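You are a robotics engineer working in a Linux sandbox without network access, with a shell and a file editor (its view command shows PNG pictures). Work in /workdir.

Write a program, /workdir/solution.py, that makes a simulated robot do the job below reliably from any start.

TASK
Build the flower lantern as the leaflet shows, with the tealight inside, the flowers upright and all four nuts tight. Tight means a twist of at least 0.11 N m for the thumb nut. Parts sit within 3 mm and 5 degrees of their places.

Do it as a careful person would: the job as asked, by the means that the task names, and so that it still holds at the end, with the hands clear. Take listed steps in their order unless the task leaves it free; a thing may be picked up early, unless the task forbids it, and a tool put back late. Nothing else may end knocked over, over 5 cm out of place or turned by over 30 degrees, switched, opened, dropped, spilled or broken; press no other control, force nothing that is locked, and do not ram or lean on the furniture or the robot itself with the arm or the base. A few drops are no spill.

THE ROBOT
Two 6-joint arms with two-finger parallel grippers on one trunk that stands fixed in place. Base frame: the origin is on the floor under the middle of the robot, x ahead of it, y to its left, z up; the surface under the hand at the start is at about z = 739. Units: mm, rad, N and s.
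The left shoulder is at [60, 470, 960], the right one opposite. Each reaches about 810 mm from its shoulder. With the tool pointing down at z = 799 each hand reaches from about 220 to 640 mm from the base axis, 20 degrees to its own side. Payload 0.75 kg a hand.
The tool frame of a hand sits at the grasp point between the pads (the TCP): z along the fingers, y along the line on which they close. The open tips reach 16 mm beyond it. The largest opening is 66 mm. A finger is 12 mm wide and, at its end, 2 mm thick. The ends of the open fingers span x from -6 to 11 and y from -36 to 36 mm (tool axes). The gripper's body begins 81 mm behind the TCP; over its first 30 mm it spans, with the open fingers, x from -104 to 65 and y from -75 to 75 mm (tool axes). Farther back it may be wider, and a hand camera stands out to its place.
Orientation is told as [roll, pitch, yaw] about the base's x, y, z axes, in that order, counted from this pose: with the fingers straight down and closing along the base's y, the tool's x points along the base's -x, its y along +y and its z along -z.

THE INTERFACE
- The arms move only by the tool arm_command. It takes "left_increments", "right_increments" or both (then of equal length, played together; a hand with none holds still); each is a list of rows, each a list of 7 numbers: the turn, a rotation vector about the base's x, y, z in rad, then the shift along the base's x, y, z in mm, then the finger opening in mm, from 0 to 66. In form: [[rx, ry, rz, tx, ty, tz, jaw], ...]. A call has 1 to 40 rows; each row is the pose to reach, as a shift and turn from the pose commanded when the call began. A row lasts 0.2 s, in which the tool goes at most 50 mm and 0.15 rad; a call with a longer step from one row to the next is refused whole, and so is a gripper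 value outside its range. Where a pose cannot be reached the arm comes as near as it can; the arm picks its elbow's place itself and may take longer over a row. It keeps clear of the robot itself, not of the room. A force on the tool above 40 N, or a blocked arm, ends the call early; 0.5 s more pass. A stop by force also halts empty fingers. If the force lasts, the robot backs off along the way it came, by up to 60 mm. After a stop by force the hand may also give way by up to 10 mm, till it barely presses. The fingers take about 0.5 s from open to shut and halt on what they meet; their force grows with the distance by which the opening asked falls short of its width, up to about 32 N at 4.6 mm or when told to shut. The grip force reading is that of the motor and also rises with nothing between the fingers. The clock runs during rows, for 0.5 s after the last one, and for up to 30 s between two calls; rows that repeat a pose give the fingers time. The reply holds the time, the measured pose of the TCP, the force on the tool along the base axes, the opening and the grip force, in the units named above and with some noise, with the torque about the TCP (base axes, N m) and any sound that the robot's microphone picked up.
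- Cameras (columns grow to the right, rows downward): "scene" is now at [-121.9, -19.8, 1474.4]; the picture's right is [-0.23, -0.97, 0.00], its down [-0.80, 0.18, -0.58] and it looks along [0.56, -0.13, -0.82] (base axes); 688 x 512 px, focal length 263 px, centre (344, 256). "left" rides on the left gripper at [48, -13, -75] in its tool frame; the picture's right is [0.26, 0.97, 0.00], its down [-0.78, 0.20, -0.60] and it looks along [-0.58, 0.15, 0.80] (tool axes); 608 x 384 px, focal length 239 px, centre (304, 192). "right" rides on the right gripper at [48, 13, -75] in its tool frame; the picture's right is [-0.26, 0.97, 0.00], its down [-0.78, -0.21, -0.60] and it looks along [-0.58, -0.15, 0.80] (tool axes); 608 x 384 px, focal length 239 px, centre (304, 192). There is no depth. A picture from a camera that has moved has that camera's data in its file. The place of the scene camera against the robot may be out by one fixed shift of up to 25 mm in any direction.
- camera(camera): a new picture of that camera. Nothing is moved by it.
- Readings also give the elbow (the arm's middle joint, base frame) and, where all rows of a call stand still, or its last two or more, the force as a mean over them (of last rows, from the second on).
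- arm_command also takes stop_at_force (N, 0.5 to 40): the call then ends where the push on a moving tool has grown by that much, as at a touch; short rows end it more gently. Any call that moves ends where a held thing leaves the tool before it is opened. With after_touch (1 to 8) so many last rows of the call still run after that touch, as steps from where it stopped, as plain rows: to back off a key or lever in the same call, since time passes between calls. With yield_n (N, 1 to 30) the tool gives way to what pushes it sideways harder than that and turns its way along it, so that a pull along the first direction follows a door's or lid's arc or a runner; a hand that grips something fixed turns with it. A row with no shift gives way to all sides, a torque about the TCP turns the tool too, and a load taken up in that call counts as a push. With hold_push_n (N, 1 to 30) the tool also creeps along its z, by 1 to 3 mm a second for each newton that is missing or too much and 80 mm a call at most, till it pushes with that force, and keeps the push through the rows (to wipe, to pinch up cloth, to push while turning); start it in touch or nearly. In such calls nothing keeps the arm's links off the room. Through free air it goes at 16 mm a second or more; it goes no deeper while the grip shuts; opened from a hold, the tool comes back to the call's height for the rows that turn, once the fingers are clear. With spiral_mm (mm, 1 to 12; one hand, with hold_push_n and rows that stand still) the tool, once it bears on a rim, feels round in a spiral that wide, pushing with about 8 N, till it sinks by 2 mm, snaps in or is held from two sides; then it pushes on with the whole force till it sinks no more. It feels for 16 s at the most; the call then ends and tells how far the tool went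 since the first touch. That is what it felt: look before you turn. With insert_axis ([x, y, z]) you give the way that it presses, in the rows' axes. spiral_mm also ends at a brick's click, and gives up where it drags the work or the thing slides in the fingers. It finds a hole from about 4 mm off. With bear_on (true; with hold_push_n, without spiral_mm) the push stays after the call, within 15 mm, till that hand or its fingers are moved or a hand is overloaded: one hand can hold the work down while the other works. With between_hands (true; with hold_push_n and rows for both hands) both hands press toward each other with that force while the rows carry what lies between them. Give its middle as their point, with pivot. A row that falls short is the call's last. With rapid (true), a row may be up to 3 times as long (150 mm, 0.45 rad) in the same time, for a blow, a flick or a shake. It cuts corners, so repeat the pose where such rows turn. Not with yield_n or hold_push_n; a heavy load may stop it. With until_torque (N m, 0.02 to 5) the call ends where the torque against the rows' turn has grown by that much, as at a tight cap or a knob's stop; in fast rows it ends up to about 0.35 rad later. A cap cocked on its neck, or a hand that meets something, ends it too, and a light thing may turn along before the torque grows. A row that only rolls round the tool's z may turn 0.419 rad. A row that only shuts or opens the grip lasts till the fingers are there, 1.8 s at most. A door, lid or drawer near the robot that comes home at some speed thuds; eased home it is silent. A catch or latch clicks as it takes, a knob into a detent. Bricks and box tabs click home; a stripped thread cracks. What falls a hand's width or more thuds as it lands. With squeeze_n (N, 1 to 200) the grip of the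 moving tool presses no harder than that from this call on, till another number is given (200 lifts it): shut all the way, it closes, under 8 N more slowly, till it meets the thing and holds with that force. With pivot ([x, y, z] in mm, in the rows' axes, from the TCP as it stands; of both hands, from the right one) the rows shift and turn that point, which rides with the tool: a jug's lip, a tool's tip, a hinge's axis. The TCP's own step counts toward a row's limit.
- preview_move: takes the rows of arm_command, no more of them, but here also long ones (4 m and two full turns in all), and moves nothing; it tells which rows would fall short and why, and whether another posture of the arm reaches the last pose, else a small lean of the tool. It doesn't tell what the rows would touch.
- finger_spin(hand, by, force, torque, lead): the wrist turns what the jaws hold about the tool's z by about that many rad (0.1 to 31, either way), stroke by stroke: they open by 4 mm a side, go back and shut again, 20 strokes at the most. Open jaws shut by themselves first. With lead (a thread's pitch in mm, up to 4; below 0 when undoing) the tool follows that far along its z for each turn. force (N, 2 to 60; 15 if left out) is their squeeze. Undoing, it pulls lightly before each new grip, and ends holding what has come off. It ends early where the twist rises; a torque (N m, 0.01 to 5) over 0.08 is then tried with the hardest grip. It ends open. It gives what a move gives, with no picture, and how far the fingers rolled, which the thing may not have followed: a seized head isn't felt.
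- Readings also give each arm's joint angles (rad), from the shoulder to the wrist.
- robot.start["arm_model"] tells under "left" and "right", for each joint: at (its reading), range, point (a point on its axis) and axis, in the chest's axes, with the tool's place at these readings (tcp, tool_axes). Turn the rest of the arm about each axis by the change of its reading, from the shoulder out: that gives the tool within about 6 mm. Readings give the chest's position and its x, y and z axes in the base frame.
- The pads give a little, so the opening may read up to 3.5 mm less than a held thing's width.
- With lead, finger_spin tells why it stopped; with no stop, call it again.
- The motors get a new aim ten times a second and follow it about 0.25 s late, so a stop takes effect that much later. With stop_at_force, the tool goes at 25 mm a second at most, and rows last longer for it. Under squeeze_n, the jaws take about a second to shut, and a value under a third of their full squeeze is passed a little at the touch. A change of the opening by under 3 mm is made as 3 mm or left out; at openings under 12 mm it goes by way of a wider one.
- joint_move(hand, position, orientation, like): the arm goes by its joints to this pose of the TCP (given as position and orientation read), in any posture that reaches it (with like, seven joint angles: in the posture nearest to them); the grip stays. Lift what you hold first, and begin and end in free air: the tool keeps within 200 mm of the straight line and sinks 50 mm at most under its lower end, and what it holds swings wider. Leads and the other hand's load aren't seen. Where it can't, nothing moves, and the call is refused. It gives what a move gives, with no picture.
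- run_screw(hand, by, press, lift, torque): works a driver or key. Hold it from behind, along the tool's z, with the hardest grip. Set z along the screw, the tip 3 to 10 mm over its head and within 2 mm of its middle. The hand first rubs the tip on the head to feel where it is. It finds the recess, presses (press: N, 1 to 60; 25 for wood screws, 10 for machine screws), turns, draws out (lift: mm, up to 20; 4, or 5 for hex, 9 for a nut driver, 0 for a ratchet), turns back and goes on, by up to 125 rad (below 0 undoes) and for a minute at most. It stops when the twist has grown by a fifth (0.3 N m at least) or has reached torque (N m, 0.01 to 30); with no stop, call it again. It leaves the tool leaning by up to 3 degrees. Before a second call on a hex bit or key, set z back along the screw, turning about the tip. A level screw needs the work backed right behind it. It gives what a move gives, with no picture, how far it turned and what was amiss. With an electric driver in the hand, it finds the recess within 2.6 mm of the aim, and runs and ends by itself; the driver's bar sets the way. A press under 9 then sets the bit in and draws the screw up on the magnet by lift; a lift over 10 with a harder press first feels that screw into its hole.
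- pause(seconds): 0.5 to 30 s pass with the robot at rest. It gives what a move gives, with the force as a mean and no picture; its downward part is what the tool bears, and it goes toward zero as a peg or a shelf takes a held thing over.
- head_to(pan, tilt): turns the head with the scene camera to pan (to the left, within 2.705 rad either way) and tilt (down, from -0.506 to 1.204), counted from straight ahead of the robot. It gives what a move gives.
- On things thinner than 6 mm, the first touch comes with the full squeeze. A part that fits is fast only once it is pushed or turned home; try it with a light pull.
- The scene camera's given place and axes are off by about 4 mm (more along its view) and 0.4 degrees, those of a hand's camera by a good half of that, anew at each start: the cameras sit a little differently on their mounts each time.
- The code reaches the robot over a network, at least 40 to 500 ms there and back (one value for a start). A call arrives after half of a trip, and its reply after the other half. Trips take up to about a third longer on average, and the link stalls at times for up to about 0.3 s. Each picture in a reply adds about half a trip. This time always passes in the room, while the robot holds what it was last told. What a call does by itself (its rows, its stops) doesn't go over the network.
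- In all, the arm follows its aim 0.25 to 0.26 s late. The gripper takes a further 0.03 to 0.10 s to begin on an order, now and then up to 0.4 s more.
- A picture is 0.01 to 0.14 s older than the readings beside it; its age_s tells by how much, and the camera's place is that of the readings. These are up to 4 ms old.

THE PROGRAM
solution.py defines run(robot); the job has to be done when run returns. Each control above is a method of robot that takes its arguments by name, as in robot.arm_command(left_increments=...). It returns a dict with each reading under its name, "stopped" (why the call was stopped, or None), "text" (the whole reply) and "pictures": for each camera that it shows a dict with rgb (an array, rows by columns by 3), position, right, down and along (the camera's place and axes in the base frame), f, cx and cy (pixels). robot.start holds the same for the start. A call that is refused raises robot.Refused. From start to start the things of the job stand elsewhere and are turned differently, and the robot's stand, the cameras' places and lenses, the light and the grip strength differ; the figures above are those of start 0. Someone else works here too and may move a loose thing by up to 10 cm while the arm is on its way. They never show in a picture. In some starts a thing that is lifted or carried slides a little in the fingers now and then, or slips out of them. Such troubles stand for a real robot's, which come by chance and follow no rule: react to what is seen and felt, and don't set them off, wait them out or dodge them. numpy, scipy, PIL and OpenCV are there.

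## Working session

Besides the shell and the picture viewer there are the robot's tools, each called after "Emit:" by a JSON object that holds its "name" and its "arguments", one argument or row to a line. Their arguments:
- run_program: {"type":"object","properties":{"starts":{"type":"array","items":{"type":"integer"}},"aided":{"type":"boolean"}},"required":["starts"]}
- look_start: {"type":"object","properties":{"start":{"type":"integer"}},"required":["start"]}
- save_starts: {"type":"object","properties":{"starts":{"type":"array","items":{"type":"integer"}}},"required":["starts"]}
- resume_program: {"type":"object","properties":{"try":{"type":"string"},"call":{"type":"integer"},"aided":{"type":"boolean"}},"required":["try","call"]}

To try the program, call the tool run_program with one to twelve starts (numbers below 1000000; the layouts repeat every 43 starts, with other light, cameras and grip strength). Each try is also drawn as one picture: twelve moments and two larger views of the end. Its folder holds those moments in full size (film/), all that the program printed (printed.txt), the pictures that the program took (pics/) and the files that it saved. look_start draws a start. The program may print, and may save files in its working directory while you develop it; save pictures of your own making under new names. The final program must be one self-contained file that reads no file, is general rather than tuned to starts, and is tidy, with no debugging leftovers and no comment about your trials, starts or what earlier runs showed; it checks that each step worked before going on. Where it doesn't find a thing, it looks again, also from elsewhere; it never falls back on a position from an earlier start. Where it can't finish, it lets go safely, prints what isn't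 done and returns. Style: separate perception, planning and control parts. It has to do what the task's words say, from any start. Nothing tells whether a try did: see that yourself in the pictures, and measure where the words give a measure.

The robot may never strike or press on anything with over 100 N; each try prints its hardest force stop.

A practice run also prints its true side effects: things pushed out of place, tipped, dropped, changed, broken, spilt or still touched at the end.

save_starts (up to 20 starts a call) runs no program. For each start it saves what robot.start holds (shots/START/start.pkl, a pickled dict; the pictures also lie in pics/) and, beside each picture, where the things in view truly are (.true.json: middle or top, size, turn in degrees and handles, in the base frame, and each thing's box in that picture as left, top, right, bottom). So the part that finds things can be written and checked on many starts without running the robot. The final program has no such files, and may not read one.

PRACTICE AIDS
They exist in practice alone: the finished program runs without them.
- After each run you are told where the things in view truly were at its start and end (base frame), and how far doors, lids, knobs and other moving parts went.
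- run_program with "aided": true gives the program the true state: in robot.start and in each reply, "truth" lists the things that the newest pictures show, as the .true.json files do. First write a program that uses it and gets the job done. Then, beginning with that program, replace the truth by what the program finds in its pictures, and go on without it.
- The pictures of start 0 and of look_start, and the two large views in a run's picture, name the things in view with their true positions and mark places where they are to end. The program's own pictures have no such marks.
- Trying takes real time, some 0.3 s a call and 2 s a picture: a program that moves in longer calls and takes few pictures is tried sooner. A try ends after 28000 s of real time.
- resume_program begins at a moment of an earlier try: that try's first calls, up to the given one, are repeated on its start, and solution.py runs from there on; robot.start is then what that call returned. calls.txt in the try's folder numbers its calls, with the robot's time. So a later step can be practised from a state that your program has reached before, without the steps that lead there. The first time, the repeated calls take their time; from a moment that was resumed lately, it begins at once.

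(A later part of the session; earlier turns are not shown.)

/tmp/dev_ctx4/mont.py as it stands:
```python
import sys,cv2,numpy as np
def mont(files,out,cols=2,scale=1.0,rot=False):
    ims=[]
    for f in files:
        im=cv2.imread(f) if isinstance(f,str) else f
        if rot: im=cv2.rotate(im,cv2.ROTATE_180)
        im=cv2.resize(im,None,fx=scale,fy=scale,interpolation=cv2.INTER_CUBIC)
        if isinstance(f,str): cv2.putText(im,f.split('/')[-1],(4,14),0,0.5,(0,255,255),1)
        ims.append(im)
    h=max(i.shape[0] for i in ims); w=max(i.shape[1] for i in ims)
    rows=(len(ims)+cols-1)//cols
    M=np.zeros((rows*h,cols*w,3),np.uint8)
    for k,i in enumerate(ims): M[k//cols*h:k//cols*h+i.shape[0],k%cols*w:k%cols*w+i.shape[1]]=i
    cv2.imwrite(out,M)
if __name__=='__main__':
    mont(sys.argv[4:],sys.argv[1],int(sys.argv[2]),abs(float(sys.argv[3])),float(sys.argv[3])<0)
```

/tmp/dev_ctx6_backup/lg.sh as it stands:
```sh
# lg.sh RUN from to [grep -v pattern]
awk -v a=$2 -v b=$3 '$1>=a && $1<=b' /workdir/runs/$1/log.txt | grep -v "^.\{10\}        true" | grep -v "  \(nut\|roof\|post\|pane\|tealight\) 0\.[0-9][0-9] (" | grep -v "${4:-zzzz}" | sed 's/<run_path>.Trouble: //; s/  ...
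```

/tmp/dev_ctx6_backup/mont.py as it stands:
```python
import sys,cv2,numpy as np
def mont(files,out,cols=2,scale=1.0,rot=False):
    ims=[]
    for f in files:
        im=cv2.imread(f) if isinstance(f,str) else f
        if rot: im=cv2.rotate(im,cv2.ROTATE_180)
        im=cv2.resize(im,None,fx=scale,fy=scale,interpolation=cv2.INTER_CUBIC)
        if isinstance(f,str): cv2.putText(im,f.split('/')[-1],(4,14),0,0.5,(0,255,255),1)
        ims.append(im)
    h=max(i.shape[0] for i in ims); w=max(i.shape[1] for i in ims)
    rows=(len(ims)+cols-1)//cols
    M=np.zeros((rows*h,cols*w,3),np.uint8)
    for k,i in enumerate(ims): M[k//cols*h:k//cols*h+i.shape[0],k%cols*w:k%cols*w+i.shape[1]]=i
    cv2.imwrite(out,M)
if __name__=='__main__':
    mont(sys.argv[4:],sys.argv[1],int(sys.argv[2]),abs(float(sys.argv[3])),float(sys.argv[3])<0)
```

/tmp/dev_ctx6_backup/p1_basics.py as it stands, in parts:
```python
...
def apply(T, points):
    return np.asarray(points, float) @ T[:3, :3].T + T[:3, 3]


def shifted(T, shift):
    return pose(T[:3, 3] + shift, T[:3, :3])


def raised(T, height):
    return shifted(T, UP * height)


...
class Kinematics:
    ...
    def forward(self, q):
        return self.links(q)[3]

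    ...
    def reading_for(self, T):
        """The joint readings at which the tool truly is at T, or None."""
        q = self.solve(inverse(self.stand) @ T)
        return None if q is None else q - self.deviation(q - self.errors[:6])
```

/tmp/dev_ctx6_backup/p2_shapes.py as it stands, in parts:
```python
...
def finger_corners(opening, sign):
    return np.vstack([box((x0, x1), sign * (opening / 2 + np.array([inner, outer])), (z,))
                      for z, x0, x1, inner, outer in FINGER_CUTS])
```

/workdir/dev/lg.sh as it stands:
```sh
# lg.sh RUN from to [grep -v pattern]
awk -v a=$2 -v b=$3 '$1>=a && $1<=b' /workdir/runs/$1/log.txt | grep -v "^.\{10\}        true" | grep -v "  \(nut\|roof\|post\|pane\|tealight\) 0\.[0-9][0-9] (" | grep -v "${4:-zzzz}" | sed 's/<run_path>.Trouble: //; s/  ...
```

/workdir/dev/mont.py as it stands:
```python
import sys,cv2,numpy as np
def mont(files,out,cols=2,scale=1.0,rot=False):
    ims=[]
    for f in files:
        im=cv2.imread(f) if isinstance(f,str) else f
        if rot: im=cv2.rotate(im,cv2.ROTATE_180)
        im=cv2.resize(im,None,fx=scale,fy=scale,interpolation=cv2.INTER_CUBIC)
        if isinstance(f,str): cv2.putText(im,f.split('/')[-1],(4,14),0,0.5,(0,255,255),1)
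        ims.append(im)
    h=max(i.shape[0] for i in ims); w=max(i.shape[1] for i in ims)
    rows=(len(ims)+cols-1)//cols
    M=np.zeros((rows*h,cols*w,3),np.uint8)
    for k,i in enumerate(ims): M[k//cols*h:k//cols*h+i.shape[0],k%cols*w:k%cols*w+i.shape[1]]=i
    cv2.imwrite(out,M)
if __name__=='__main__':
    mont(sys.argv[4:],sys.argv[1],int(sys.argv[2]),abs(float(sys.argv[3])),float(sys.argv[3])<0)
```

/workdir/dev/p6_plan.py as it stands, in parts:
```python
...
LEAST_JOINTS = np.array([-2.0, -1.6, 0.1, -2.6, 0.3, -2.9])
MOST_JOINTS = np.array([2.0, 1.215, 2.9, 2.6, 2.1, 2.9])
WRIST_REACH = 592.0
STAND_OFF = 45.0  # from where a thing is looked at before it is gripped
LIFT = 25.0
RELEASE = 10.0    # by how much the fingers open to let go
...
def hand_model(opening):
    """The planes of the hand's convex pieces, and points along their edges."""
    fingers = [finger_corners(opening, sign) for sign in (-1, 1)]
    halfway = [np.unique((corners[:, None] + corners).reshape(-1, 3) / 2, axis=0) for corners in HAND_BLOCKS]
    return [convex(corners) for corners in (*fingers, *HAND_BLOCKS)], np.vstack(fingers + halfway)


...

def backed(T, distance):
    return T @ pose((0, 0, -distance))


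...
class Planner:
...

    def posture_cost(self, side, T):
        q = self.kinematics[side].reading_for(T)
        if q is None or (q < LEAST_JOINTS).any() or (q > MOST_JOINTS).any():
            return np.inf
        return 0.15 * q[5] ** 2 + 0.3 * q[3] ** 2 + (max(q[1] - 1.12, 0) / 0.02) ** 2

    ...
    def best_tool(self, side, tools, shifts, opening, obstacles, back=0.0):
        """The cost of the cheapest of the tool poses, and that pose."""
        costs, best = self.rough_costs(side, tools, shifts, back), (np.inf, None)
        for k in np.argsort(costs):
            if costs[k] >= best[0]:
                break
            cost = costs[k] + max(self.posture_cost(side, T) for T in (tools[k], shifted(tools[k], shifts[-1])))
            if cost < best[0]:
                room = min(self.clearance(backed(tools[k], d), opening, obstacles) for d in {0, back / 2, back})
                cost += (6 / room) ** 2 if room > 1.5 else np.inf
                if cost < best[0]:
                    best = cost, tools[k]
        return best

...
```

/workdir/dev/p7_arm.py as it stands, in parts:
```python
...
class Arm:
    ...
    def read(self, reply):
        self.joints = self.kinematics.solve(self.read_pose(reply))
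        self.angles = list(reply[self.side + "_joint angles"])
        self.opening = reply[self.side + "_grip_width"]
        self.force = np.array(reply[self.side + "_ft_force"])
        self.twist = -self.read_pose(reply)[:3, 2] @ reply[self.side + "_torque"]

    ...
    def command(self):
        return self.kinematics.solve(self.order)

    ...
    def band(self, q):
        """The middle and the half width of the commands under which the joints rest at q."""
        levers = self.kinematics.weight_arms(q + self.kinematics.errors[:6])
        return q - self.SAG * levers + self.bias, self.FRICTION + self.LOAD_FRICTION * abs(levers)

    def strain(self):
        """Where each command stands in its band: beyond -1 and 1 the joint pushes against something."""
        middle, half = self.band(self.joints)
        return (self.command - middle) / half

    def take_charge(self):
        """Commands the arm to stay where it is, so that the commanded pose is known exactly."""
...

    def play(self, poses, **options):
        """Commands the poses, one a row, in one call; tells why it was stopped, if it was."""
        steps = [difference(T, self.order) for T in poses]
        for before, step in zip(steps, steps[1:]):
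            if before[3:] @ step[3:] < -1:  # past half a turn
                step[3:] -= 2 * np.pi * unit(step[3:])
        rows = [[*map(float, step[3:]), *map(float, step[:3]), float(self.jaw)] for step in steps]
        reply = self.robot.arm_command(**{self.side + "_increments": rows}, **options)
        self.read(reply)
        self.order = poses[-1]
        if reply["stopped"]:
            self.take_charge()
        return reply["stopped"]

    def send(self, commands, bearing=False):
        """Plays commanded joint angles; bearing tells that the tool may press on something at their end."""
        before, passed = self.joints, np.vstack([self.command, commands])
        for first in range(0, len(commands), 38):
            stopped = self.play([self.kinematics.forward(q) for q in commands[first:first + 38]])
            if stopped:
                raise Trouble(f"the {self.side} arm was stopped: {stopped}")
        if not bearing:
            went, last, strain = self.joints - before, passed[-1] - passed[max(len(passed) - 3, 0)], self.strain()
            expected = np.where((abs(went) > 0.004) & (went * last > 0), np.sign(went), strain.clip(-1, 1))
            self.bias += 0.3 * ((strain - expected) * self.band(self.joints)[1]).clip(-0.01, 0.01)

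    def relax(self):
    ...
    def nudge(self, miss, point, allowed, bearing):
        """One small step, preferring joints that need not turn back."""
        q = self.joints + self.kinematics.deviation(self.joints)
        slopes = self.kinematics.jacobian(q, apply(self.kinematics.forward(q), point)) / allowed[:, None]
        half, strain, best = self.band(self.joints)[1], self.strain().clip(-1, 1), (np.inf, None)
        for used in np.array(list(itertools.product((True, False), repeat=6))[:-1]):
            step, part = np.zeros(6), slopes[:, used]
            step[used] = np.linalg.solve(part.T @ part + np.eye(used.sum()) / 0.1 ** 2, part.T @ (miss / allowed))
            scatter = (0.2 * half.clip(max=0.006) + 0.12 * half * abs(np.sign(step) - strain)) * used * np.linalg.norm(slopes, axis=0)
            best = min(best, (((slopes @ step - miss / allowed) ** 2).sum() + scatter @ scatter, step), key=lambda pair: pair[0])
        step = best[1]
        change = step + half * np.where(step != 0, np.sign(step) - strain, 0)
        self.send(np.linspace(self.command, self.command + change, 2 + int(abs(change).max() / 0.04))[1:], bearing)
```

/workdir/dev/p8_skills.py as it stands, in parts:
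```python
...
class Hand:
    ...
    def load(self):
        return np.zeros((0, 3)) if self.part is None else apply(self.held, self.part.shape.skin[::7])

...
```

```bash
cd /workdir; export OMP_NUM_THREADS=1 OPENBLAS_NUM_THREADS=1; cat > /tmp/deck.py <<'E'
exec(open('/workdir/dev/lib.py').read())
import re,collections
from scipy.optimize import least_squares
P=pickle.load(open('/workdir/runs/032_start0/probe.pkl','rb'))
D=[]
for side,B,q,t in P:
    if 'row 3' in t or 'row 2' in t or 'row 1' in t: continue
    m=re.search(r"row 4: the arm would meet the robot's body; short by ([0-9.]+) mm",t)
    if m or 'every row' in t: D.append((side,B,float(m.group(1)) if m else 0))
print(len(D))
pts=hand_model(40)[1]
# densify fingers
F=[finger_corners(40,s) for s in (-1,1)]
dense=np.vstack([pts]+[np.unique((c[:,None]+c).reshape(-1,3)/2,axis=0) for c in F])
def short(B,p,pts):
    X,Z,m=p; W=apply(B,pts); dx=(W[:,0]-X).clip(0)
    need=np.where(dx<m, Z+np.sqrt((m*m-dx*dx).clip(0))-W[:,2],0)
    return max(0,need.max())
def room(B,s,p,pts):
    X,Z=p[:2]; W=apply(raised(B,s),pts); d=np.c_[W[:,0]-X,W[:,2]-Z]
    return (np.linalg.norm(d.clip(0),axis=1)+d.max(1).clip(max=0)).min()
for name,pp in (('model',pts),('dense',dense)):
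    r=least_squares(lambda p:[room(B,s,p,pp)-p[2] for _,B,s in D if s>0],[180,815,10],loss='soft_l1')
    res=r.fun; print(name,r.x,np.percentile(res,[0,5,25,50,75,95,100]).round(1))
    free=np.array([room(B,0,r.x,pp)-r.x[2] for _,B,s in D if s==0]); print('free min',np.sort(free)[:10].round(1))
    H=[d for d in D if d[2]>0]
    for k in np.argsort(-res)[:8]:
        side,B,s=H[k]; W=apply(raised(B,s),pp); d=np.c_[W[:,0]-r.x[0],W[:,2]-r.x[1]]; j=np.argmin(np.linalg.norm(d.clip(0),axis=1))
        print(side,B[:2,3].round(),s,res[k].round(1),'deck dir in tool',(B[:3,:3].T@[-1,0,0]).round(2),'pt',pp[j], B[:3,2].round(2))
E
python3 /tmp/deck.py
```

```text
381
model [ 548.96 1190.15 -361.12] [-16.2 -11.   -3.8  -0.    2.3   6.4  26.6]
free min [-20.3 -18.5 -18.  -11.7 -11.2 -10.4 -10.3  -9.9  -9.8  -9.4]
left [201. 427.] 119.0 26.6 deck dir in tool [-0.63 -0.77  0.1 ] pt [ -1. -20.  16.] [-0.1   0.17 -0.98]
right [ 223. -401.] 128.0 24.6 deck dir in tool [ 0.27  0.82 -0.5 ] pt [ -1. -20.  16.] [ 0.5  -0.27 -0.83]
right [ 227. -296.] 101.0 24.0 deck dir in tool [-0.98 -0.17  0.11] pt [ -1. -20.  16.] [-0.11  0.78 -0.62]
left [197. 423.] 101.0 14.9 deck dir in tool [-0.46  0.83  0.33] pt [ -1. -20.  16.] [-0.33 -0.21 -0.92]
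right [ 242. -134.] 54.0 8.6 deck dir in tool [ 0.37  0.91 -0.2 ] pt [ -1. -20.  16.] [ 0.2   0.01 -0.98]
right [240.  -1.] 103.0 7.5 deck dir in tool [ 0.36  0.53 -0.77] pt [ -1. -20.  16.] [ 0.77 -0.16 -0.62]
left [260. 396.] 75.0 7.3 deck dir in tool [-0.31 -0.81 -0.51] pt [ -1. -20.  16.] [ 0.51  0.25 -0.83]
right [ 238. -311.] 46.0 7.3 deck dir in tool [-0.42  0.91 -0.04] pt [ -1. -20.  16.] [ 0.04 -0.19 -0.98]
dense [212.93 854.13 -25.8 ] [-15.5 -10.3  -3.3   0.3   2.4   6.4  27.3]
free min [-19.6 -17.8 -17.3 -10.9 -10.5  -9.7  -9.6  -9.2  -9.1  -8.7]
left [201. 427.] 119.0 27.3 deck dir in tool [-0.63 -0.77  0.1 ] pt [-1. 20. 16.] [-0.1   0.17 -0.98]
right [ 223. -401.] 128.0 24.8 deck dir in tool [ 0.27  0.82 -0.5 ] pt [-1. 22. 16.] [ 0.5  -0.27 -0.83]
right [ 227. -296.] 101.0 23.7 deck dir in tool [-0.98 -0.17  0.11] pt [-29.  44. -48.] [-0.11  0.78 -0.62]
left [197. 423.] 101.0 15.6 deck dir in tool [-0.46  0.83  0.33] pt [ -1. -20.  16.] [-0.33 -0.21 -0.92]
left [260. 396.] 75.0 8.0 deck dir in tool [-0.31 -0.81 -0.51] pt [-29. -25. -48.] [ 0.51  0.25 -0.83]
right [240.  -1.] 103.0 7.5 deck dir in tool [ 0.36  0.53 -0.77] pt [-16.  39. -20.] [ 0.77 -0.16 -0.62]
right [231. -79.] 106.0 6.9 deck dir in tool [ 0.36  0.52 -0.77] pt [11. 31.  0.] [ 0.77 -0.14 -0.62]
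right [ 174. -414.] 111.0 6.7 deck dir in tool [0.8  0.53 0.28] pt [ -1. -20.  16.] [-0.28  0.49 -0.83]
```

```bash
cd /workdir; export OMP_NUM_THREADS=1 OPENBLAS_NUM_THREADS=1; cat > /tmp/deck2.py <<'E'
exec(open('/tmp/deck.py').read().split("for name,pp")[0])
fine=np.vstack([pts]+[np.vstack([np.linspace(a,b,8) for a,b in zip(c[:-4],c[4:])]) for c in F])
def room(B,s,p,pts):
    X,Z=p[:2]; W=apply(raised(B,s),pts); d=np.c_[W[:,0]-X,W[:,2]-Z]
    return (np.linalg.norm(d.clip(0),axis=1)+d.max(1).clip(max=0)).min()
def room2(B,s,p,pts):
    X,Z=p[:2]; W=apply(raised(B,s),pts)
    return np.maximum(W[:,0]-X,W[:,2]-Z).min()
for fn in (room2,):
  for pp in (pts,fine):
    H=[d for d in D if d[2]>0]
    r=least_squares(lambda p:[fn(B,s,p,pp) for _,B,s in H],[185,828],loss='soft_l1')
    res=r.fun; print(r.x,np.percentile(res,[0,5,25,50,75,95,100]).round(1))
    free=np.array([fn(B,0,r.x,pp) for _,B,s in D if s==0]); print('free min',np.sort(free)[:14].round(1))
for k in np.argsort(-res)[:22]:
    side,B,s=H[k]; W=apply(raised(B,s),pp); d=np.c_[W[:,0]-r.x[0],W[:,2]-r.x[1]]; j=np.argmin(d.max(1))
    print(side,B[:2,3].round(),s,res[k].round(1),'deck dir in tool',(B[:3,:3].T@[-1,0,0]).round(2),'pt',pp[j], d[j].round(),B[:3,2].round(2))
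E
python3 /tmp/deck2.py
```

```text
381
[187.84 829.03] [-16.2 -11.   -3.8  -0.    2.3   6.4  26.6]
free min [-20.3 -18.5 -18.  -11.7 -11.2 -10.4 -10.3  -9.9  -9.8  -9.4  -8.7  -8.4  -8.4  -8.4]
[185.94 828.32] [-15.3 -10.1  -3.3   0.4   1.9   6.3  27.7]
free min [-18.4 -16.6 -16.1 -10.9  -9.3  -9.2  -8.5  -8.4  -7.9  -7.7  -7.7  -7.5  -7.2  -6.8]
left [201. 427.] 119.0 27.7 deck dir in tool [-0.63 -0.77  0.1 ] pt [-4.   20.43  9.14] [28. 28.] [-0.1   0.17 -0.98]
right [ 227. -296.] 101.0 25.9 deck dir in tool [-0.98 -0.17  0.11] pt [-29.  44. -48.] [26. 16.] [-0.11  0.78 -0.62]
right [ 223. -401.] 128.0 25.3 deck dir in tool [ 0.27  0.82 -0.5 ] pt [ 6. 22. 16.] [25. 25.] [ 0.5  -0.27 -0.83]
left [197. 423.] 101.0 15.6 deck dir in tool [-0.46  0.83  0.33] pt [-1. 20. 16.] [-11.  16.] [-0.33 -0.21 -0.92]
left [260. 396.] 75.0 8.0 deck dir in tool [-0.31 -0.81 -0.51] pt [-29. -44. -48.] [5. 8.] [ 0.51  0.25 -0.83]
right [240.  -1.] 103.0 7.3 deck dir in tool [ 0.36  0.53 -0.77] pt [ 19.86  40.43 -28.  ] [4. 7.] [ 0.77 -0.16 -0.62]
right [ 242. -345.] 28.0 6.9 deck dir in tool [ 0.24 -0.97  0.  ] pt [ 27. -44. -48.] [ 7. -2.] [ 0.  0. -1.]
right [ 174. -414.] 111.0 6.7 deck dir in tool [0.8  0.53 0.28] pt [  6. -22.  16.] [-10.   7.] [-0.28  0.49 -0.83]
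right [ 178. -303.] 103.0 6.6 deck dir in tool [ 0.71 -0.64  0.3 ] pt [ -1. -22.  16.] [-26.   7.] [-0.3   0.48 -0.83]
right [200. -12.] 108.0 6.3 deck dir in tool [ 0.45  0.8  -0.39] pt [ 6. 22. 16.] [-0.  6.] [ 0.39 -0.   -0.92]
right [231. -79.] 106.0 6.3 deck dir in tool [ 0.36  0.52 -0.77] pt [ 16.14  37.86 -17.14] [6. 6.] [ 0.77 -0.14 -0.62]
right [189.  53.] 106.0 5.9 deck dir in tool [ 0.69  0.61 -0.39] pt [ 6. 22. 16.] [-9.  6.] [ 0.39  0.03 -0.92]
left [235. 205.] 48.0 5.7 deck dir in tool [0.1 1.  0. ] pt [ 22.71  41.86 -36.  ] [5. 6.] [ 0.  0. -1.]
right [189. -80.] 105.0 5.5 deck dir in tool [ 0.84  0.37 -0.39] pt [ 6. 22. 16.] [-4.  5.] [ 0.39 -0.05 -0.92]
left [194. 175.] 105.0 5.4 deck dir in tool [ 0.68 -0.74  0.06] pt [ -1. -22.  16.] [-9.  5.] [-0.06  0.56 -0.83]
left [184. 252.] 101.0 4.9 deck dir in tool [0.71 0.67 0.2 ] pt [-1. 22. 16.] [-19.   5.] [-0.2  -0.33 -0.92]
left [242. 326.] 14.0 4.9 deck dir in tool [0.56 0.83 0.  ] pt [ 27.  44. -48.] [  5. -16.] [ 0.  0. -1.]
left [194.  19.] 103.0 4.7 deck dir in tool [ 0.54  0.83 -0.15] pt [-1. 22. 16.] [-8.  5.] [ 0.15 -0.13 -0.98]
right [ 236. -111.] 46.0 4.6 deck dir in tool [0.17 0.98 0.  ] pt [ 22.71  41.86 -36.  ] [5. 4.] [ 0.  0. -1.]
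left [172. -20.] 105.0 4.1 deck dir in tool [-0.03 -0.93 -0.36] pt [ -1. -22.  16.] [-29.   4.] [ 0.36  0.15 -0.92]
left [239. 174.] 37.0 4.0 deck dir in tool [0.67 0.74 0.  ] pt [ 25.57  43.29 -44.  ] [4. 3.] [ 0.  0. -1.]
right [223. -53.] 51.0 3.9 deck dir in tool [ 0.12 -0.94  0.3 ] pt [ 17. -39. -20.] [4. 0.] [-0.3  -0.24 -0.92]
```

```bash
cd /workdir; export OMP_NUM_THREADS=1 OPENBLAS_NUM_THREADS=1; cat > /tmp/e1.py <<'E'
from dev.sub import sub
sub('p6_plan.py','''WRIST_REACH = 592.0
''','''WRIST_REACH = 592.0
DECK_FRONT, DECK_TOP = 194.0, 836.0  # the platform on which the arms stand, with a margin
''')
sub('p6_plan.py','''    def posture_cost(self, side, T):
        q = self.kinematics[side].reading_for(T)
        if q is None or (q < LEAST_JOINTS).any() or (q > MOST_JOINTS).any():
            return np.inf
''','''    def posture_cost(self, side, T, opening):
        """The hand has to be clear of the deck both where it is and where the robot reads it to be."""
        q = self.kinematics[side].reading_for(T)
        if q is None or (q < LEAST_JOINTS).any() or (q > MOST_JOINTS).any():
            return np.inf
        if meets_deck(raised(T, 4), opening) or meets_deck(self.kinematics[side].forward(q), opening):
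            return np.inf
''')
sub('p6_plan.py','''def backed(T, distance):''','''def meets_deck(T, opening):
    points = apply(T, hand_model(round(opening))[1])
    return ((points[:, 0] < DECK_FRONT) & (points[:, 2] < DECK_TOP)).any()


def backed(T, distance):''')
sub('p6_plan.py','''            cost = costs[k] + max(self.posture_cost(side, T) for T in (tools[k], shifted(tools[k], shifts[-1])))
''','''            cost = costs[k] + max(self.posture_cost(side, T, opening) for T in (tools[k], backed(tools[k], back), shifted(tools[k], shifts[-1])))
''')
sub('p7_arm.py','''        self.order = poses[-1]
        if reply["stopped"]:
            self.take_charge()
        return reply["stopped"]
''','''        self.order = poses[-1]
        stopped = "out of reach" if "out of reach" in reply["text"] else reply["stopped"]
        if stopped:
            self.take_charge()
        return stopped
''')
sub('p7_arm.py','''        middle, half = self.band(self.joints)
        self.play([self.kinematics.forward(middle + 0.5 * half * self.strain().clip(-1, 1))])
''','''        middle, half = self.band(self.joints)
        self.play([self.kinematics.forward(q) for q in self.ramp(middle + 0.5 * half * self.strain().clip(-1, 1))])
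''')
sub('p7_arm.py','''    def play(self, poses, **options):''','''    def ramp(self, command):
        """Commanded joint angles, row by row, that lead straight to a command."""
        return np.linspace(self.command, command, 2 + int(abs(command - self.command).max() / 0.04))[1:]

    def play(self, poses, **options):''')
sub('p7_arm.py','''        self.send(np.linspace(self.command, self.command + change, 2 + int(abs(change).max() / 0.04))[1:], bearing)''','''        self.send(self.ramp(self.command + change), bearing)''')
sub('p7_arm.py','''            self.bias += 0.3 * ((strain - expected) * self.band(self.joints)[1]).clip(-0.01, 0.01)
''','''            self.bias += 0.3 * ((strain - expected) * self.band(self.joints)[1]).clip(-0.01, 0.01)
''')
E
python3 -c "exec(open('/tmp/e1.py').read())"; grep -n "posture_cost" dev/*.py | grep -v old; cat /tmp/ps.sh
grep -n "TROUBLE\|STOP\|BUILD\|SHIFT\|DRAG" runs/031_start44/log.txt | cut -c1-200
```

```text
dev/p6_plan.py:122:    def posture_cost(self, side, T, opening):
dev/p6_plan.py:142:            cost = costs[k] + max(self.posture_cost(side, T, opening) for T in (tools[k], backed(tools[k], back), shifted(tools[k], shifts[-1])))
export OMP_NUM_THREADS=1 OPENBLAS_NUM_THREADS=1; cd /workdir; A=("$@"); h=$(( (${#A[@]}+1)/2 ))
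(python3 dev/plansim.py ${A[@]:0:$h} > /tmp/a.txt 2>&1 &  python3 dev/plansim.py ${A[@]:$h} > /tmp/b.txt 2>&1; wait); cat /tmp/a.txt /tmp/b.txt | sed 's/DRAG/D/g; s/nut/n/g; s/N N/NN/g; s/N N/NN/g; s/no way was found to//; s/\.00//g; s/^\([0-9]*\) ([^)]*) ([^)]*)/\1/'| cut -c1-330
32:  62   94 SHIFT post (576.6 187.1 750.9 yaw 90.1 tilt 0.3) -> (401.4 163.2 751.6 yaw 45.4 tilt 0.0) left 15 2.5
46:  79  148 SHIFT tealight (627.8 158.0 752.0 yaw -0.7 tilt 26.6) -> (358.5 -107.1 751.6 yaw 0.4 tilt 0.0) left 50 6.5
60:  96  174 BUILD tealight (355.1 -103.1 751.9 yaw -60.0 tilt 0.3) seat 0 right 5
83: 122  213 BUILD post (401.3 163.2 751.1 yaw -46.6 tilt 0.3) seat 0 left 25
119: 161  269 BUILD post (576.0 259.1 751.2 yaw 91.1 tilt 0.3) seat 2 left 10
155: 201  328 BUILD post (501.4 186.7 750.8 yaw 0.8 tilt 0.2) seat 3 left 30
185: 231  371 BUILD post (500.8 258.6 751.3 yaw 90.6 tilt 0.4) seat 1 left 10
220: 266  421 TROUBLE <run_path>.Trouble: the post doesn't sit in its place ['work', 'step', 'step', 'build']
234: 325  514 SHIFT nut (444.1 -222.7 751.5 yaw -0.0 tilt 1.4) -> (345.1 -317.2 751.6 yaw 0.4 tilt 0.0) right 0 2.8
248: 343  543 DRAG (429.4 2.2 751.1 yaw -45.3 tilt 0.4) [ -20. -100.    0.] 6 of 6 right [ 40. -40.  85.] 10
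261: 359  567 BUILD pane (550.4 -302.1 751.8 yaw 0.5 tilt 2.9) seat 0 right 0
285: 385  607       STOP stopped in row 6 (right hand): the force on the tool passed its limit at 40 N (the readings are from after the stop); the commanded pose is now the measured one
286: 386  608 TROUBLE <run_path>.Trouble: the right arm was stopped: stopped in row 6 (right hand): the force on the tool passed its limit at 40 N (the readings are from after the stop); the commanded
307: 455  728       STOP stopped in row 20 (right hand): the force on the tool passed its limit at 40 N (the readings are from after the stop); the commanded pose is now the measured one
308: 456  729 TROUBLE <run_path>.Trouble: the right arm was stopped: stopped in row 20 (right hand): the force on the tool passed its limit at 40 N (the readings are from after the stop); the commande
334: 533  870 TROUBLE <run_path>.Trouble: the lantern is not where it was ['work', 'step', 'step', 'go_on_with', 'build', 'locate_lantern']
377: 646 1056 DRAG (415.8 -88.8 751.3 yaw -71.1 tilt 0.2) [-20. -20.   0.] 2 of 2 right [ 40. -40.  85.] 0
386: 658 1083 BUILD pane (550.2 -245.3 751.6 yaw 0.7 tilt 4.5) seat 0 right 5
416: 691 1130 BUILD pane (549.7 -189.1 751.6 yaw 0.7 tilt 4.8) seat 2 right 5
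440: 715 1167 BUILD pane (549.2 -133.2 751.1 yaw 0.8 tilt 4.6) seat 1 right 10
463: 742 1206 TROUBLE <run_path>.Trouble: no pane was found ['work', 'step', 'step']
496: 855 1390 TROUBLE <run_path>.Trouble: no pane was found ['work', 'step', 'step']
529: 967 1579 TROUBLE <run_path>.Trouble: no pane was found ['work', 'step', 'step']
```

```bash
cd /workdir; grep -n "TROUBLE\|STOP\|BUILD\|SHIFT\|DRAG" runs/031_start49/log.txt | cut -c1-200; cat runs/031_start49/printed.txt
```

```text
22:  62   85 SHIFT roof (367.9 101.9 750.4 yaw 28.8 tilt 0.1) -> (363.6 247.3 750.6 yaw 0.2 tilt 0.0) left 0 46.6
36:  79  134 DRAG (519.3 81.6 749.2 yaw 0.2 tilt 0.1) [-120.   20.    0.] 7 of 7 left [-40.  40.  65.] 0
65: 105  162 BUILD tealight (439.0 407.1 747.3 yaw 1.0 tilt 25.8) seat 0 left 5
88: 129  193 BUILD post (568.8 356.7 749.4 yaw -0.2 tilt 0.4) seat 3 left 10
124: 167  240 BUILD post (569.0 284.8 749.7 yaw 89.0 tilt 0.3) seat 2 left 5
160: 204  287 BUILD post (493.8 357.0 749.5 yaw 90.5 tilt 0.4) seat 0 left 0
190: 234  323 BUILD post (494.3 285.3 749.0 yaw 89.9 tilt 0.4) seat 1 left 0
220: 261  357 SHIFT nut (413.8 -98.6 750.2 yaw 0.0 tilt 0.5) -> (410.5 -277.6 739.6 yaw 0.2 tilt 0.0) right 0 5.3
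234: 282  390 SHIFT nut (446.5 -29.7 750.6 yaw 0.0 tilt 0.9) -> (350.5 -277.8 739.6 yaw 0.2 tilt 0.0) right -10 6.9
248: 300  420 SHIFT nut (389.4 -204.1 749.1 yaw 0.0 tilt 0.4) -> (470.5 -277.3 739.6 yaw 0.2 tilt 0.0) right 0 11.7
262: 317  442 DRAG (405.7 94.7 748.3 yaw 31.8 tilt 0.1) [ -20. -180.    0.] 10 of 10 right [-40. -40.  85.] 20
279: 337  469 BUILD pane (540.9 -203.3 749.4 yaw 0.4 tilt 2.0) seat 3 right 5
303: 363  504 BUILD pane (539.9 -147.3 750.2 yaw 0.4 tilt 2.2) seat 1 right 10
327: 390  540 BUILD pane (539.6 -91.4 750.0 yaw 0.5 tilt 2.2) seat 0 right 20
351: 414  572 BUILD pane (539.3 -35.5 750.3 yaw 0.3 tilt 2.3) seat 2 right 25
381: 449  613 BUILD roof (365.2 245.5 750.6 yaw -89.5 tilt 0.2) seat 0 left 25
404: 474  647 BUILD nut (412.3 -276.6 739.8 yaw 29.9 tilt 1.8) seat 0 right 0
468: 571  774 BUILD nut (471.9 -275.9 739.7 yaw 30.3 tilt 1.9) seat 1 right 0
471: 579  788       STOP stopped in row 1 (right hand): the force on the tool passed its limit at 42 N (the readings are from after the stop); the commanded pose is now the measured one
472: 580  788 TROUBLE <run_path>.Trouble: the right arm was stopped: stopped in row 1 (right hand): the force on the tool passed its limit at 42 N (the readings are from after the stop); the commanded
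478: 639  874 BUILD nut (455.9 -224.1 750.0 yaw -0.0 tilt 1.1) seat 1 right 0
578: 775 1038 BUILD nut (472.5 -276.3 739.2 yaw 30.3 tilt 0.8) seat 3 right 0
581: 783 1051       STOP stopped in row 1 (right hand): the force on the tool passed its limit at 41 N (the readings are from after the stop); the commanded pose is now the measured one
582: 784 1052 TROUBLE <run_path>.Trouble: the right arm was stopped: stopped in row 1 (right hand): the force on the tool passed its limit at 41 N (the readings are from after the stop); the commanded
587: 843 1138 BUILD nut (349.9 -278.0 739.5 yaw 30.2 tilt 4.2) seat 3 right 0
590: 851 1154       STOP stopped in row 1 (right hand): the force on the tool passed its limit at 41 N (the readings are from after the stop); the commanded pose is now the measured one
591: 852 1155 TROUBLE <run_path>.Trouble: the right arm was stopped: stopped in row 1 (right hand): the force on the tool passed its limit at 41 N (the readings are from after the stop); the commanded
596: 911 1240 BUILD nut (350.7 -277.8 738.6 yaw 30.3 tilt 2.0) seat 3 right 0
667:1014 1371 SHIFT nut (472.7 -276.8 737.8 yaw 30.1 tilt 0.8) -> (455.3 -217.4 750.6 yaw 0.2 tilt 0.0) right -40 18.5
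670:1019 1386       STOP stopped in row 3 (right hand): the force on the tool passed its limit at 45 N (the readings are from after the stop); the commanded pose is now the measured one
671:1020 1387 TROUBLE <run_path>.Trouble: the right arm was stopped: stopped in row 3 (right hand): the force on the tool passed its limit at 45 N (the readings are from after the stop); the commanded
675:1079 1475 BUILD nut (473.2 -276.4 738.2 yaw 30.0 tilt 0.7) seat 2 right 0
Trouble: the right arm was stopped: stopped in row 1 (right hand): the force on the tool passed its limit at 42 N (the readings are from after the stop); the commanded pose is now the measured one.
Trouble: the right arm was stopped: stopped in row 1 (right hand): the force on the tool passed its limit at 41 N (the readings are from after the stop); the commanded pose is now the measured one.
Trouble: the right arm was stopped: stopped in row 1 (right hand): the force on the tool passed its limit at 41 N (the readings are from after the stop); the commanded pose is now the measured one.
Trouble: the right arm was stopped: stopped in row 3 (right hand): the force on the tool passed its limit at 45 N (the readings are from after the stop); the commanded pose is now the measured one.
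The lantern is built.
calls 1168 sim 1596 real 4328 cpu 109
```

```bash
cd /workdir; W=150 bash dev/lg.sh 031_start49 449 484; W=150 bash dev/lg.sh 031_start49 571 582;  W=150 bash dev/lg.sh 031_start49 775 784; W=150 bash dev/lg.sh 031_start49 843 852; W=150 bash dev/lg.sh 031_start49 911 922; cat > /tmp/cl.py <<'E'
import pickle,sys,numpy as np
np.set_printoptions(precision=2,suppress=True,linewidth=200)
C=pickle.load(open('/workdir/runs/%s/calls.pkl'%sys.argv[1],'rb')); a,b=int(sys.argv[2]),int(sys.argv[3])
for n,name,kw,rep in C:
    if a<=n<=b:
        s='left' if 'left_increments' in kw or kw.get('hand')=='left' else 'right'
        r=kw.get(s+'_increments',[[0]*7])
        print(n,name[:5],s[0],len(r),np.array(r[-1][3:]).round(1),'pos',rep[s+'_position'],'F',rep[s+'_ft_force'],'w',rep[s+'_grip_width'], 'STOP' if rep['stopped'] else '')
E
cp /tmp/cl.py dev/cl.py; python3 dev/cl.py 031_start49 572 581
```

```text
 449 613 lantern (380.8 -80.2 749.0 yaw 33.9 tilt 0.3) [-0.4 0.6 0.8 1.6 0.4 3.2] 0.85 2327
 449 613 at seat pane 2 [-0.1 -0 0.2 -4.5 3.1 1.2] 0.96 313
 449 613 sites 0.8 [(381, -80), (381, -80)]
 449 613 BUILD roof (365.2 245.5 750.6 yaw -89.5 tilt 0.2) seat 0 left 25
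 452 621 locate roof (364.9 244.5 750.1 yaw -89.5 tilt 0.0) [-0.3 -0.9 -0.5 -2.8 2.2 -1.1] 0.85 784
 455 625 at grip [-0.2 -0.3 0.3 -4 5.8 -0.3]
 456 626 width 30.4
 457 626 gripped [1 -0.7 0.2 4.8 5.7 -1.3] 0.77 393
 459 628 held [0 0.1 0.1 -0.8 1.6 -1.2] 0.78 396
 461 632 held [-0.1 0 0.2 -0.7 -0.1 0.9] 0.71 399
 461 632 lantern (381.3 -83.5 748.2 yaw 33.4 tilt 0.1) [0.5 -3.3 -0.8 -5.4 2.8 -7.7] 0.86 829
 464 635 held [0.1 0 0 -0.4 0.2 1.2] 0.74 396
 464 635 lantern (381.3 -83.5 748.2 yaw 33.4 tilt 0.0) [0 0 0 1.2 0 -0 ] 0.00 0
 468 639 above [-0.1 1.1 0.4 0.2 3.8 -3.8] [1.6 -3.3 0.2] [-0.79 0.63 0.56 0.37 3.69 -1.2 ]
 469 641 in -10.7 [-2.4 3.8 -0.1]
 470 643 seat 0.8 [0.4 -0.9 10.2]
 474 647 lantern (382.1 -83.6 750.1 yaw 34.0 tilt 0.3) [0.8 -0.1 1.9 -1.5 -4.1 9.5] 0.75 845
 474 647 at seat roof 0 [-0.1 0.1 0.3 -1.7 -2 0.3] 0.80 705
 474 647 sites 0.1 [(382, -84)]
 474 647 BUILD nut (412.3 -276.6 739.8 yaw 29.9 tilt 1.8) seat 0 right 0
 477 656 locate nut (412.5 -276.1 739.8 yaw 29.9 tilt 2.0) [0.2 0.4 -0.1 11.2 3.9 -0.3] 0.71 303
 480 659 at grip [-0.4 0.3 0.6 0.5 -4.1 1.3]
 481 660 width 17.0
 482 660 gripped [-0.3 1.1 0.1 0.5 -2.1 0.1] 0.70 153
 484 662 held [-0.2 -0.2 0.2 -0.4 -1.3 -5.2] 0.62 159
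 571 774 lantern (382.6 -82.4 750.3 yaw 28.1 tilt 0.1) [-1.2 -1.8 0.5 -6.6 -2.1 -103.7] 0.91 1679
 571 774 sites 0.0 [(383, -82)]
 571 774 BUILD nut (471.9 -275.9 739.7 yaw 30.3 tilt 1.9) seat 1 right 0
 573 781 locate nut (475.5 -274.1 736.9 yaw 30.3 tilt 15.1) [3.6 1.8 -2.7 135.1 -261.4 1 ] 0.92 273
 579 788 STOP stopped in row 1 (right hand): the force on the tool passed its limit at 42 N (the readings are from after the stop); the commanded pose
 580 788 TROUBLE the right arm was stopped: stopped in row 1 (right hand): the force on the tool passed its limit at 42 N (the readings are from after
 775 1038 lantern (379.3 -85.4 749.2 yaw 27.2 tilt 0.2) [-1 -1 -0.7 1.9 0.2 -12.3] 0.85 1823
 775 1038 sites 0.5 [(379, -85)]
 775 1038 BUILD nut (472.5 -276.3 739.2 yaw 30.3 tilt 0.8) seat 3 right 0
 777 1044 locate nut (474.4 -272.2 735.6 yaw 30.2 tilt 16.0) [1.9 4 -3.6 215 -156.4 -2.3] 0.86 284
 783 1051 STOP stopped in row 1 (right hand): the force on the tool passed its limit at 41 N (the readings are from after the stop); the commanded pos
 784 1052 TROUBLE the right arm was stopped: stopped in row 1 (right hand): the force on the tool passed its limit at 41 N (the readings are from afte
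 843 1138 lantern (379.4 -85.7 749.9 yaw 27.2 tilt 0.2) [0.1 -0.4 0.7 -3.1 -4.1 0.2] 0.86 8077
 843 1138 sites 0.5 [(379, -86)]
 843 1138 BUILD nut (349.9 -278.0 739.5 yaw 30.2 tilt 4.2) seat 3 right 0
 845 1148 locate nut (353.9 -278.1 737.1 yaw 30.4 tilt 12.7) [4 -0.1 -2.4 -77.9 -283.5 4.9] 0.91 292
 851 1154 STOP stopped in row 1 (right hand): the force on the tool passed its limit at 41 N (the readings are from after the stop); the commanded pos
 852 1155 TROUBLE the right arm was stopped: stopped in row 1 (right hand): the force on the tool passed its limit at 41 N (the readings are from afte
 911 1240 lantern (379.0 -85.3 749.7 yaw 27.3 tilt 0.1) [-0.4 0.4 -0.2 -0.7 1.4 1.2] 0.83 7894
 911 1240 sites 0.6 [(379, -85)]
 911 1240 BUILD nut (350.7 -277.8 738.6 yaw 30.3 tilt 2.0) seat 3 right 0
 913 1249 locate nut (349.7 -277.4 739.2 yaw 30.4 tilt 1.6) [-1 0.4 0.6 -18.7 44 0.9] 0.73 308
 916 1252 at grip [-0.1 0.2 -0.3 -1.1 2.6 -4.4]
 917 1254 width 17.0
 918 1254 gripped [-0.3 1 0.1 0.2 3.6 -1.4] 0.79 159
 920 1255 held [-0.1 -0.1 0.1 0.3 0.2 -10.3] 0.77 159
 922 1261 held [0.1 -0 1.2 -0.4 1.4 -9.9] 0.98 162
 922 1261 lantern (379.0 -85.5 749.1 yaw 27.0 tilt 0.4) [-0.1 -0.2 -0.6 6.6 0.9 -5.4] 0.84 1460
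572 arm_c r 20 [  75.6 -254.7 -153.8   34. ] pos [478.9, -275.5, 803.1] F [1.5, 0.5, 1.9] w 34.2 
574 arm_c r 4 [ -2.7  -1.9 -10.8  34. ] pos [469.2, -281.2, 775.2] F [5.4, 2.8, -3.0] w 34.2 
575 arm_c r 4 [  4.9   2.1 -28.   34. ] pos [474.2, -279.0, 759.8] F [-3.7, -2.3, 3.0] w 34.2 
576 arm_c r 1 [ 0.7  0.8 -4.3 34. ] pos [475.1, -279.0, 759.7] F [-10.6, -5.5, 10.3] w 34.2 
577 arm_c r 1 [ 0.1  0.7 -3.5 34. ] pos [475.4, -278.9, 759.5] F [-13.7, -7.5, 19.7] w 34.3 
578 arm_c r 1 [-0.2  0.4 -3.3 34. ] pos [475.5, -278.9, 759.4] F [-17.3, -10.4, 24.0] w 34.3 
579 arm_c r 1 [-0.3  0.4 -3.2 34. ] pos [475.9, -278.4, 759.9] F [-3.5, -0.3, 5.7] w 34.3 STOP
580 joint r 1 [0 0 0 0] pos [475.8, -278.3, 760.0] F [-5.7, -2.2, 3.2] w 34.2 
581 arm_c l 1 [ 0.6 -0.2 -0.3 41.3] pos [259.3, 437.7, 999.4] F [-0.8, 0.1, 0.1] w 41.3 
```

```bash
cd /workdir; python3 - <<'E'
import sys; sys.path.insert(0,'/workdir/dev')
from mont import mont
import cv2,glob
F=[glob.glob('/workdir/runs/031_start49/dbg/%04d_nut.jpg'%n)[0] for n in (477,573,777,845,913)]
F+=sorted(f for f in glob.glob('/workdir/runs/031_start55/dbg/*nut.jpg'))[-5:]
mont([cv2.imread(f) for f in F],'/tmp/m.png',5)
E
grep -n "TROUBLE\|STOP\|BUILD\|SHIFT\|DRAG" runs/031_start55/log.txt | cut -c1-150 | tail -14; grep -A1 "locate nut" runs/031_start55/log.txt | tail -14 | cut -c1-150; grep -A1 "locate nut" runs/031_start49/log.txt | grep -A1 "^ \(573\|777\|845\)" | cut -c1-150
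```

```text
411: 469  639 BUILD pane (546.4 -83.9 750.9 yaw 0.7 tilt 2.5) seat 2 right 20
435: 493  667 BUILD roof (353.8 267.9 751.0 yaw 22.2 tilt 0.1) seat 0 left 30
500: 560  772 BUILD nut (401.8 -267.5 750.8 yaw 30.9 tilt 0.0) seat 0 right 0
570: 662  894 BUILD nut (344.1 -251.5 750.6 yaw 60.6 tilt 0.0) seat 1 right 0
636: 752 1006 SHIFT nut (311.6 -301.9 749.3 yaw -1.5 tilt 93.9) -> (418.1 -266.9 750.8 yaw 0.5 tilt 0.0) right -80 5.6
650: 769 1030 BUILD nut (423.9 -269.3 750.0 yaw -29.4 tilt 0.0) seat 3 right 0
720: 868 1150 SHIFT nut (548.8 -32.1 751.2 yaw -0.0 tilt 0.4) -> (343.1 -267.6 750.8 yaw 0.5 tilt 0.0) right -40 10.6
723: 871 1162 TROUBLE <run_path>.Trouble: the nut is not where it was ['work', 'step', 'step', 'shift', 'take', 'grasp', 'locate']
727: 930 1244 SHIFT nut (549.0 -32.7 751.4 yaw -0.0 tilt 1.0) -> (343.1 -267.6 750.8 yaw 0.5 tilt 0.0) right -40 9.5
730: 932 1255 TROUBLE <run_path>.Trouble: the nut is not where it was ['work', 'step', 'step', 'shift', 'take', 'grasp', 'locate']
734: 991 1337 SHIFT nut (548.9 -32.8 751.2 yaw -0.0 tilt 1.5) -> (343.1 -267.6 750.8 yaw 0.5 tilt 0.0) right -40 9.5
737: 993 1350 TROUBLE <run_path>.Trouble: the nut is not where it was ['work', 'step', 'step', 'shift', 'take', 'grasp', 'locate']
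741:1052 1432 SHIFT nut (549.2 -32.6 750.8 yaw -0.0 tilt 1.1) -> (343.1 -267.6 750.8 yaw 0.5 tilt 0.0) right -40 10.2
744:1054 1446 TROUBLE <run_path>.Trouble: the nut is not where it was ['work', 'step', 'step', 'shift', 'take', 'grasp', 'locate']
 771 1035    locate nut (424.4 -269.3 750.4 yaw -29.4 tilt 0.0) [ 0.5  0.   0.4 -0.  -0.1 -0. ] 0.92 308
 771 1035         true [421.0, -272.0, 756.0] -53.0 0 mine-true [3.4 2.7 0.2]
--
 871 1162    locate nut (548.4 -32.7 751.0 yaw -0.0 tilt 0.0) [-0.4 -0.6 -0.2 -3.5 -5.3  0. ] 0.47 311
 871 1162         true [548.0, -37.0, 756.0] 161.0 0 mine-true [0.4 4.3 0.8]
--
 932 1255    locate nut (548.5 -32.8 751.2 yaw -0.0 tilt 0.0) [-0.6 -0.1 -0.1 15.2 -8.7 -0. ] 0.48 316
 932 1255         true [548.0, -37.0, 756.0] 161.0 0 mine-true [0.5 4.2 1. ]
--
 993 1350    locate nut (548.5 -32.8 750.8 yaw -0.0 tilt 0.0) [ -0.4   0.   -0.4  23.7 -10.9  -0. ] 0.47 320
 993 1350         true [548.0, -37.0, 756.0] 161.0 0 mine-true [0.5 4.2 0.6]
--
1054 1446    locate nut (548.3 -32.8 750.8 yaw -0.0 tilt 0.0) [ -0.8  -0.2  -0.   15.5 -12.9  -0. ] 0.47 316
1054 1446         true [548.0, -37.0, 756.0] 161.0 0 mine-true [0.3 4.2 0.6]
 573  781    locate nut (475.5 -274.1 736.9 yaw 30.3 tilt 15.1) [   3.6    1.8   -2.7  135.1 -261.4    1. ] 0.92 273
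 573  781         true [477.0, -279.0, 745.0] -111.0 0 mine-true [-2.8  4.2 -2.5]
--
--
 777 1044    locate nut (474.4 -272.2 735.6 yaw 30.2 tilt 16.0) [   1.9    4.    -3.6  215.  -156.4   -2.3] 0.86 284
 777 1044         true [477.0, -279.0, 745.0] -111.0 0 mine-true [-3.5  5.5 -3.8]
--
 845 1148    locate nut (353.9 -278.1 737.1 yaw 30.4 tilt 12.7) [   4.    -0.1   -2.4  -77.9 -283.5    4.9] 0.91 292
 845 1148         true [355.0, -280.0, 745.0] -140.0 0 mine-true [-2.3  2.3 -2.3]
--
```

View /tmp/m.png

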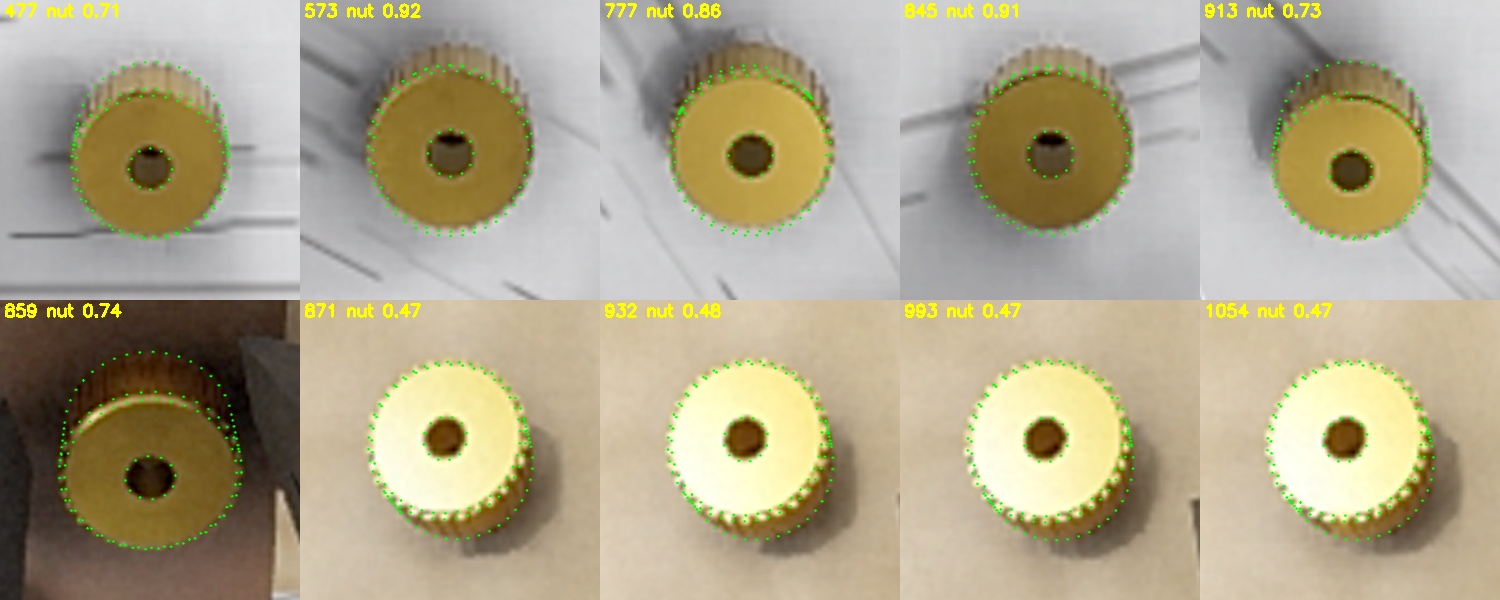

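```bash
cd /workdir; sed -n 1,85p dev/p3_calib.py
```

```text
# ======================================================================================
# Perception: pictures and self-calibration
# ======================================================================================

def camera_pose(picture):
    u, _, vt = np.linalg.svd(np.array([picture["right"], picture["down"], picture["along"]], float).T)
    return pose(picture["position"], u @ vt)


class View:
    """A picture of a hand's camera, with the arm's posture when it was taken."""

    def __init__(self, picture, side, kinematics, opening):
        self.rgb = np.asarray(picture["rgb"], np.uint8)
        self.f = picture["f"]
        self.centre = np.array([picture["cx"], picture["cy"]]) - 0.5
        self.side, self.kinematics, self.opening = side, kinematics, opening
        self.joints = kinematics.solve(camera_pose(picture) @ inverse(kinematics.mount))
        self.balance = np.ones(3)
        self.locate()

    def locate(self):
        self.tool = self.kinematics.true_tool(self.joints)
        self.camera = self.tool @ self.kinematics.camera_in_tool()
        self.eye = self.camera[:3, 3]

    def moved_to(self, tool):
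        """The view's geometry with the tool at another pose."""
        view = copy.copy(self)
        view.free, view.tool, view.camera = self.free, tool, tool @ self.kinematics.camera_in_tool()
        view.eye = view.camera[:3, 3]
        return view

    def project(self, points):
        """Pixels of points, and how far they lie along the view."""
        local = (points - self.eye) @ self.camera[:3, :3]
        depth = local[..., 2]
        return local[..., :2] / np.maximum(depth, 1.0)[..., None] * self.f + self.centre, depth

    def shows(self, point):
        pixel, depth = self.project(point)
        return depth > 40 and sample(self.free, pixel[None, None], cv2.INTER_NEAREST)[0, 0] > 0

    def rays(self, pixels):
        flat = (np.asarray(pixels, float) - self.centre) / self.f
        return unit(np.concatenate([flat, np.ones(flat.shape[:-1] + (1,))], -1) @ self.camera[:3, :3].T)

    def uncovered(self, *loads, margin=5):
        """The pixels that the hand's own fingers and loads, points in its frame, leave free."""
        mask = np.ones(self.rgb.shape[:2], np.uint8)
        for points in (finger_corners(self.opening, -1), finger_corners(self.opening, 1), *loads):
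            pixels, depth = self.project(apply(self.tool, points))
            cv2.fillConvexPoly(mask, cv2.convexHull(pixels[depth > 8].round().astype(np.int32)), 0)
        return cv2.erode(mask, np.ones((2 * margin + 1,) * 2), borderValue=0)

    def tints(self):
        """Logarithms of red over green and of green over blue, and the brightness."""
        r, g, b = (cv2.GaussianBlur(self.rgb, (0, 0), 0.6).astype(np.float32) * self.balance + 4).transpose(2, 0, 1)
        return np.log(r / g), np.log(g / b), (r + g + b) / 3

    def colours(self):
        """How well each pixel fits each of COLOURS, from 0 to 255."""
        warm, yellow, bright = self.tints()
        red = warm - 0.55 * yellow
        above = lambda value, level, soft: np.clip(0.5 + (value - level) / soft, 0, 1)
        white = above(-np.hypot(warm, yellow), -0.2, 0.1) * above(bright, 70, 40)
        amid_white = cv2.morphologyEx(white, cv2.MORPH_CLOSE, cv2.getStructuringElement(cv2.MORPH_ELLIPSE, (17, 17)))
        maps = (above(red, 0.10, 0.08) * above(yellow, 0.03, 0.08) * above(-bright, -175, 30),
                above(red, 0.13, 0.08) * above(-yellow, -0.07, 0.08) * above(bright, 45, 20),
                above(red, 0.10, 0.08),
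                above(yellow, 0.80, 0.20) * above(-red, 0.04, 0.10),
                white,
                above(-abs(red), -0.09, 0.06) * above(-abs(yellow - 0.47), -0.24, 0.08) * above(bright, 60, 20),
                above(yellow, 0.35, 0.2) * above(warm, 0.2, 0.1) * amid_white,
                np.ones_like(red))
        return (255 * np.array(maps)).astype(np.uint8)

    def free(self):
        return self.uncovered()
```

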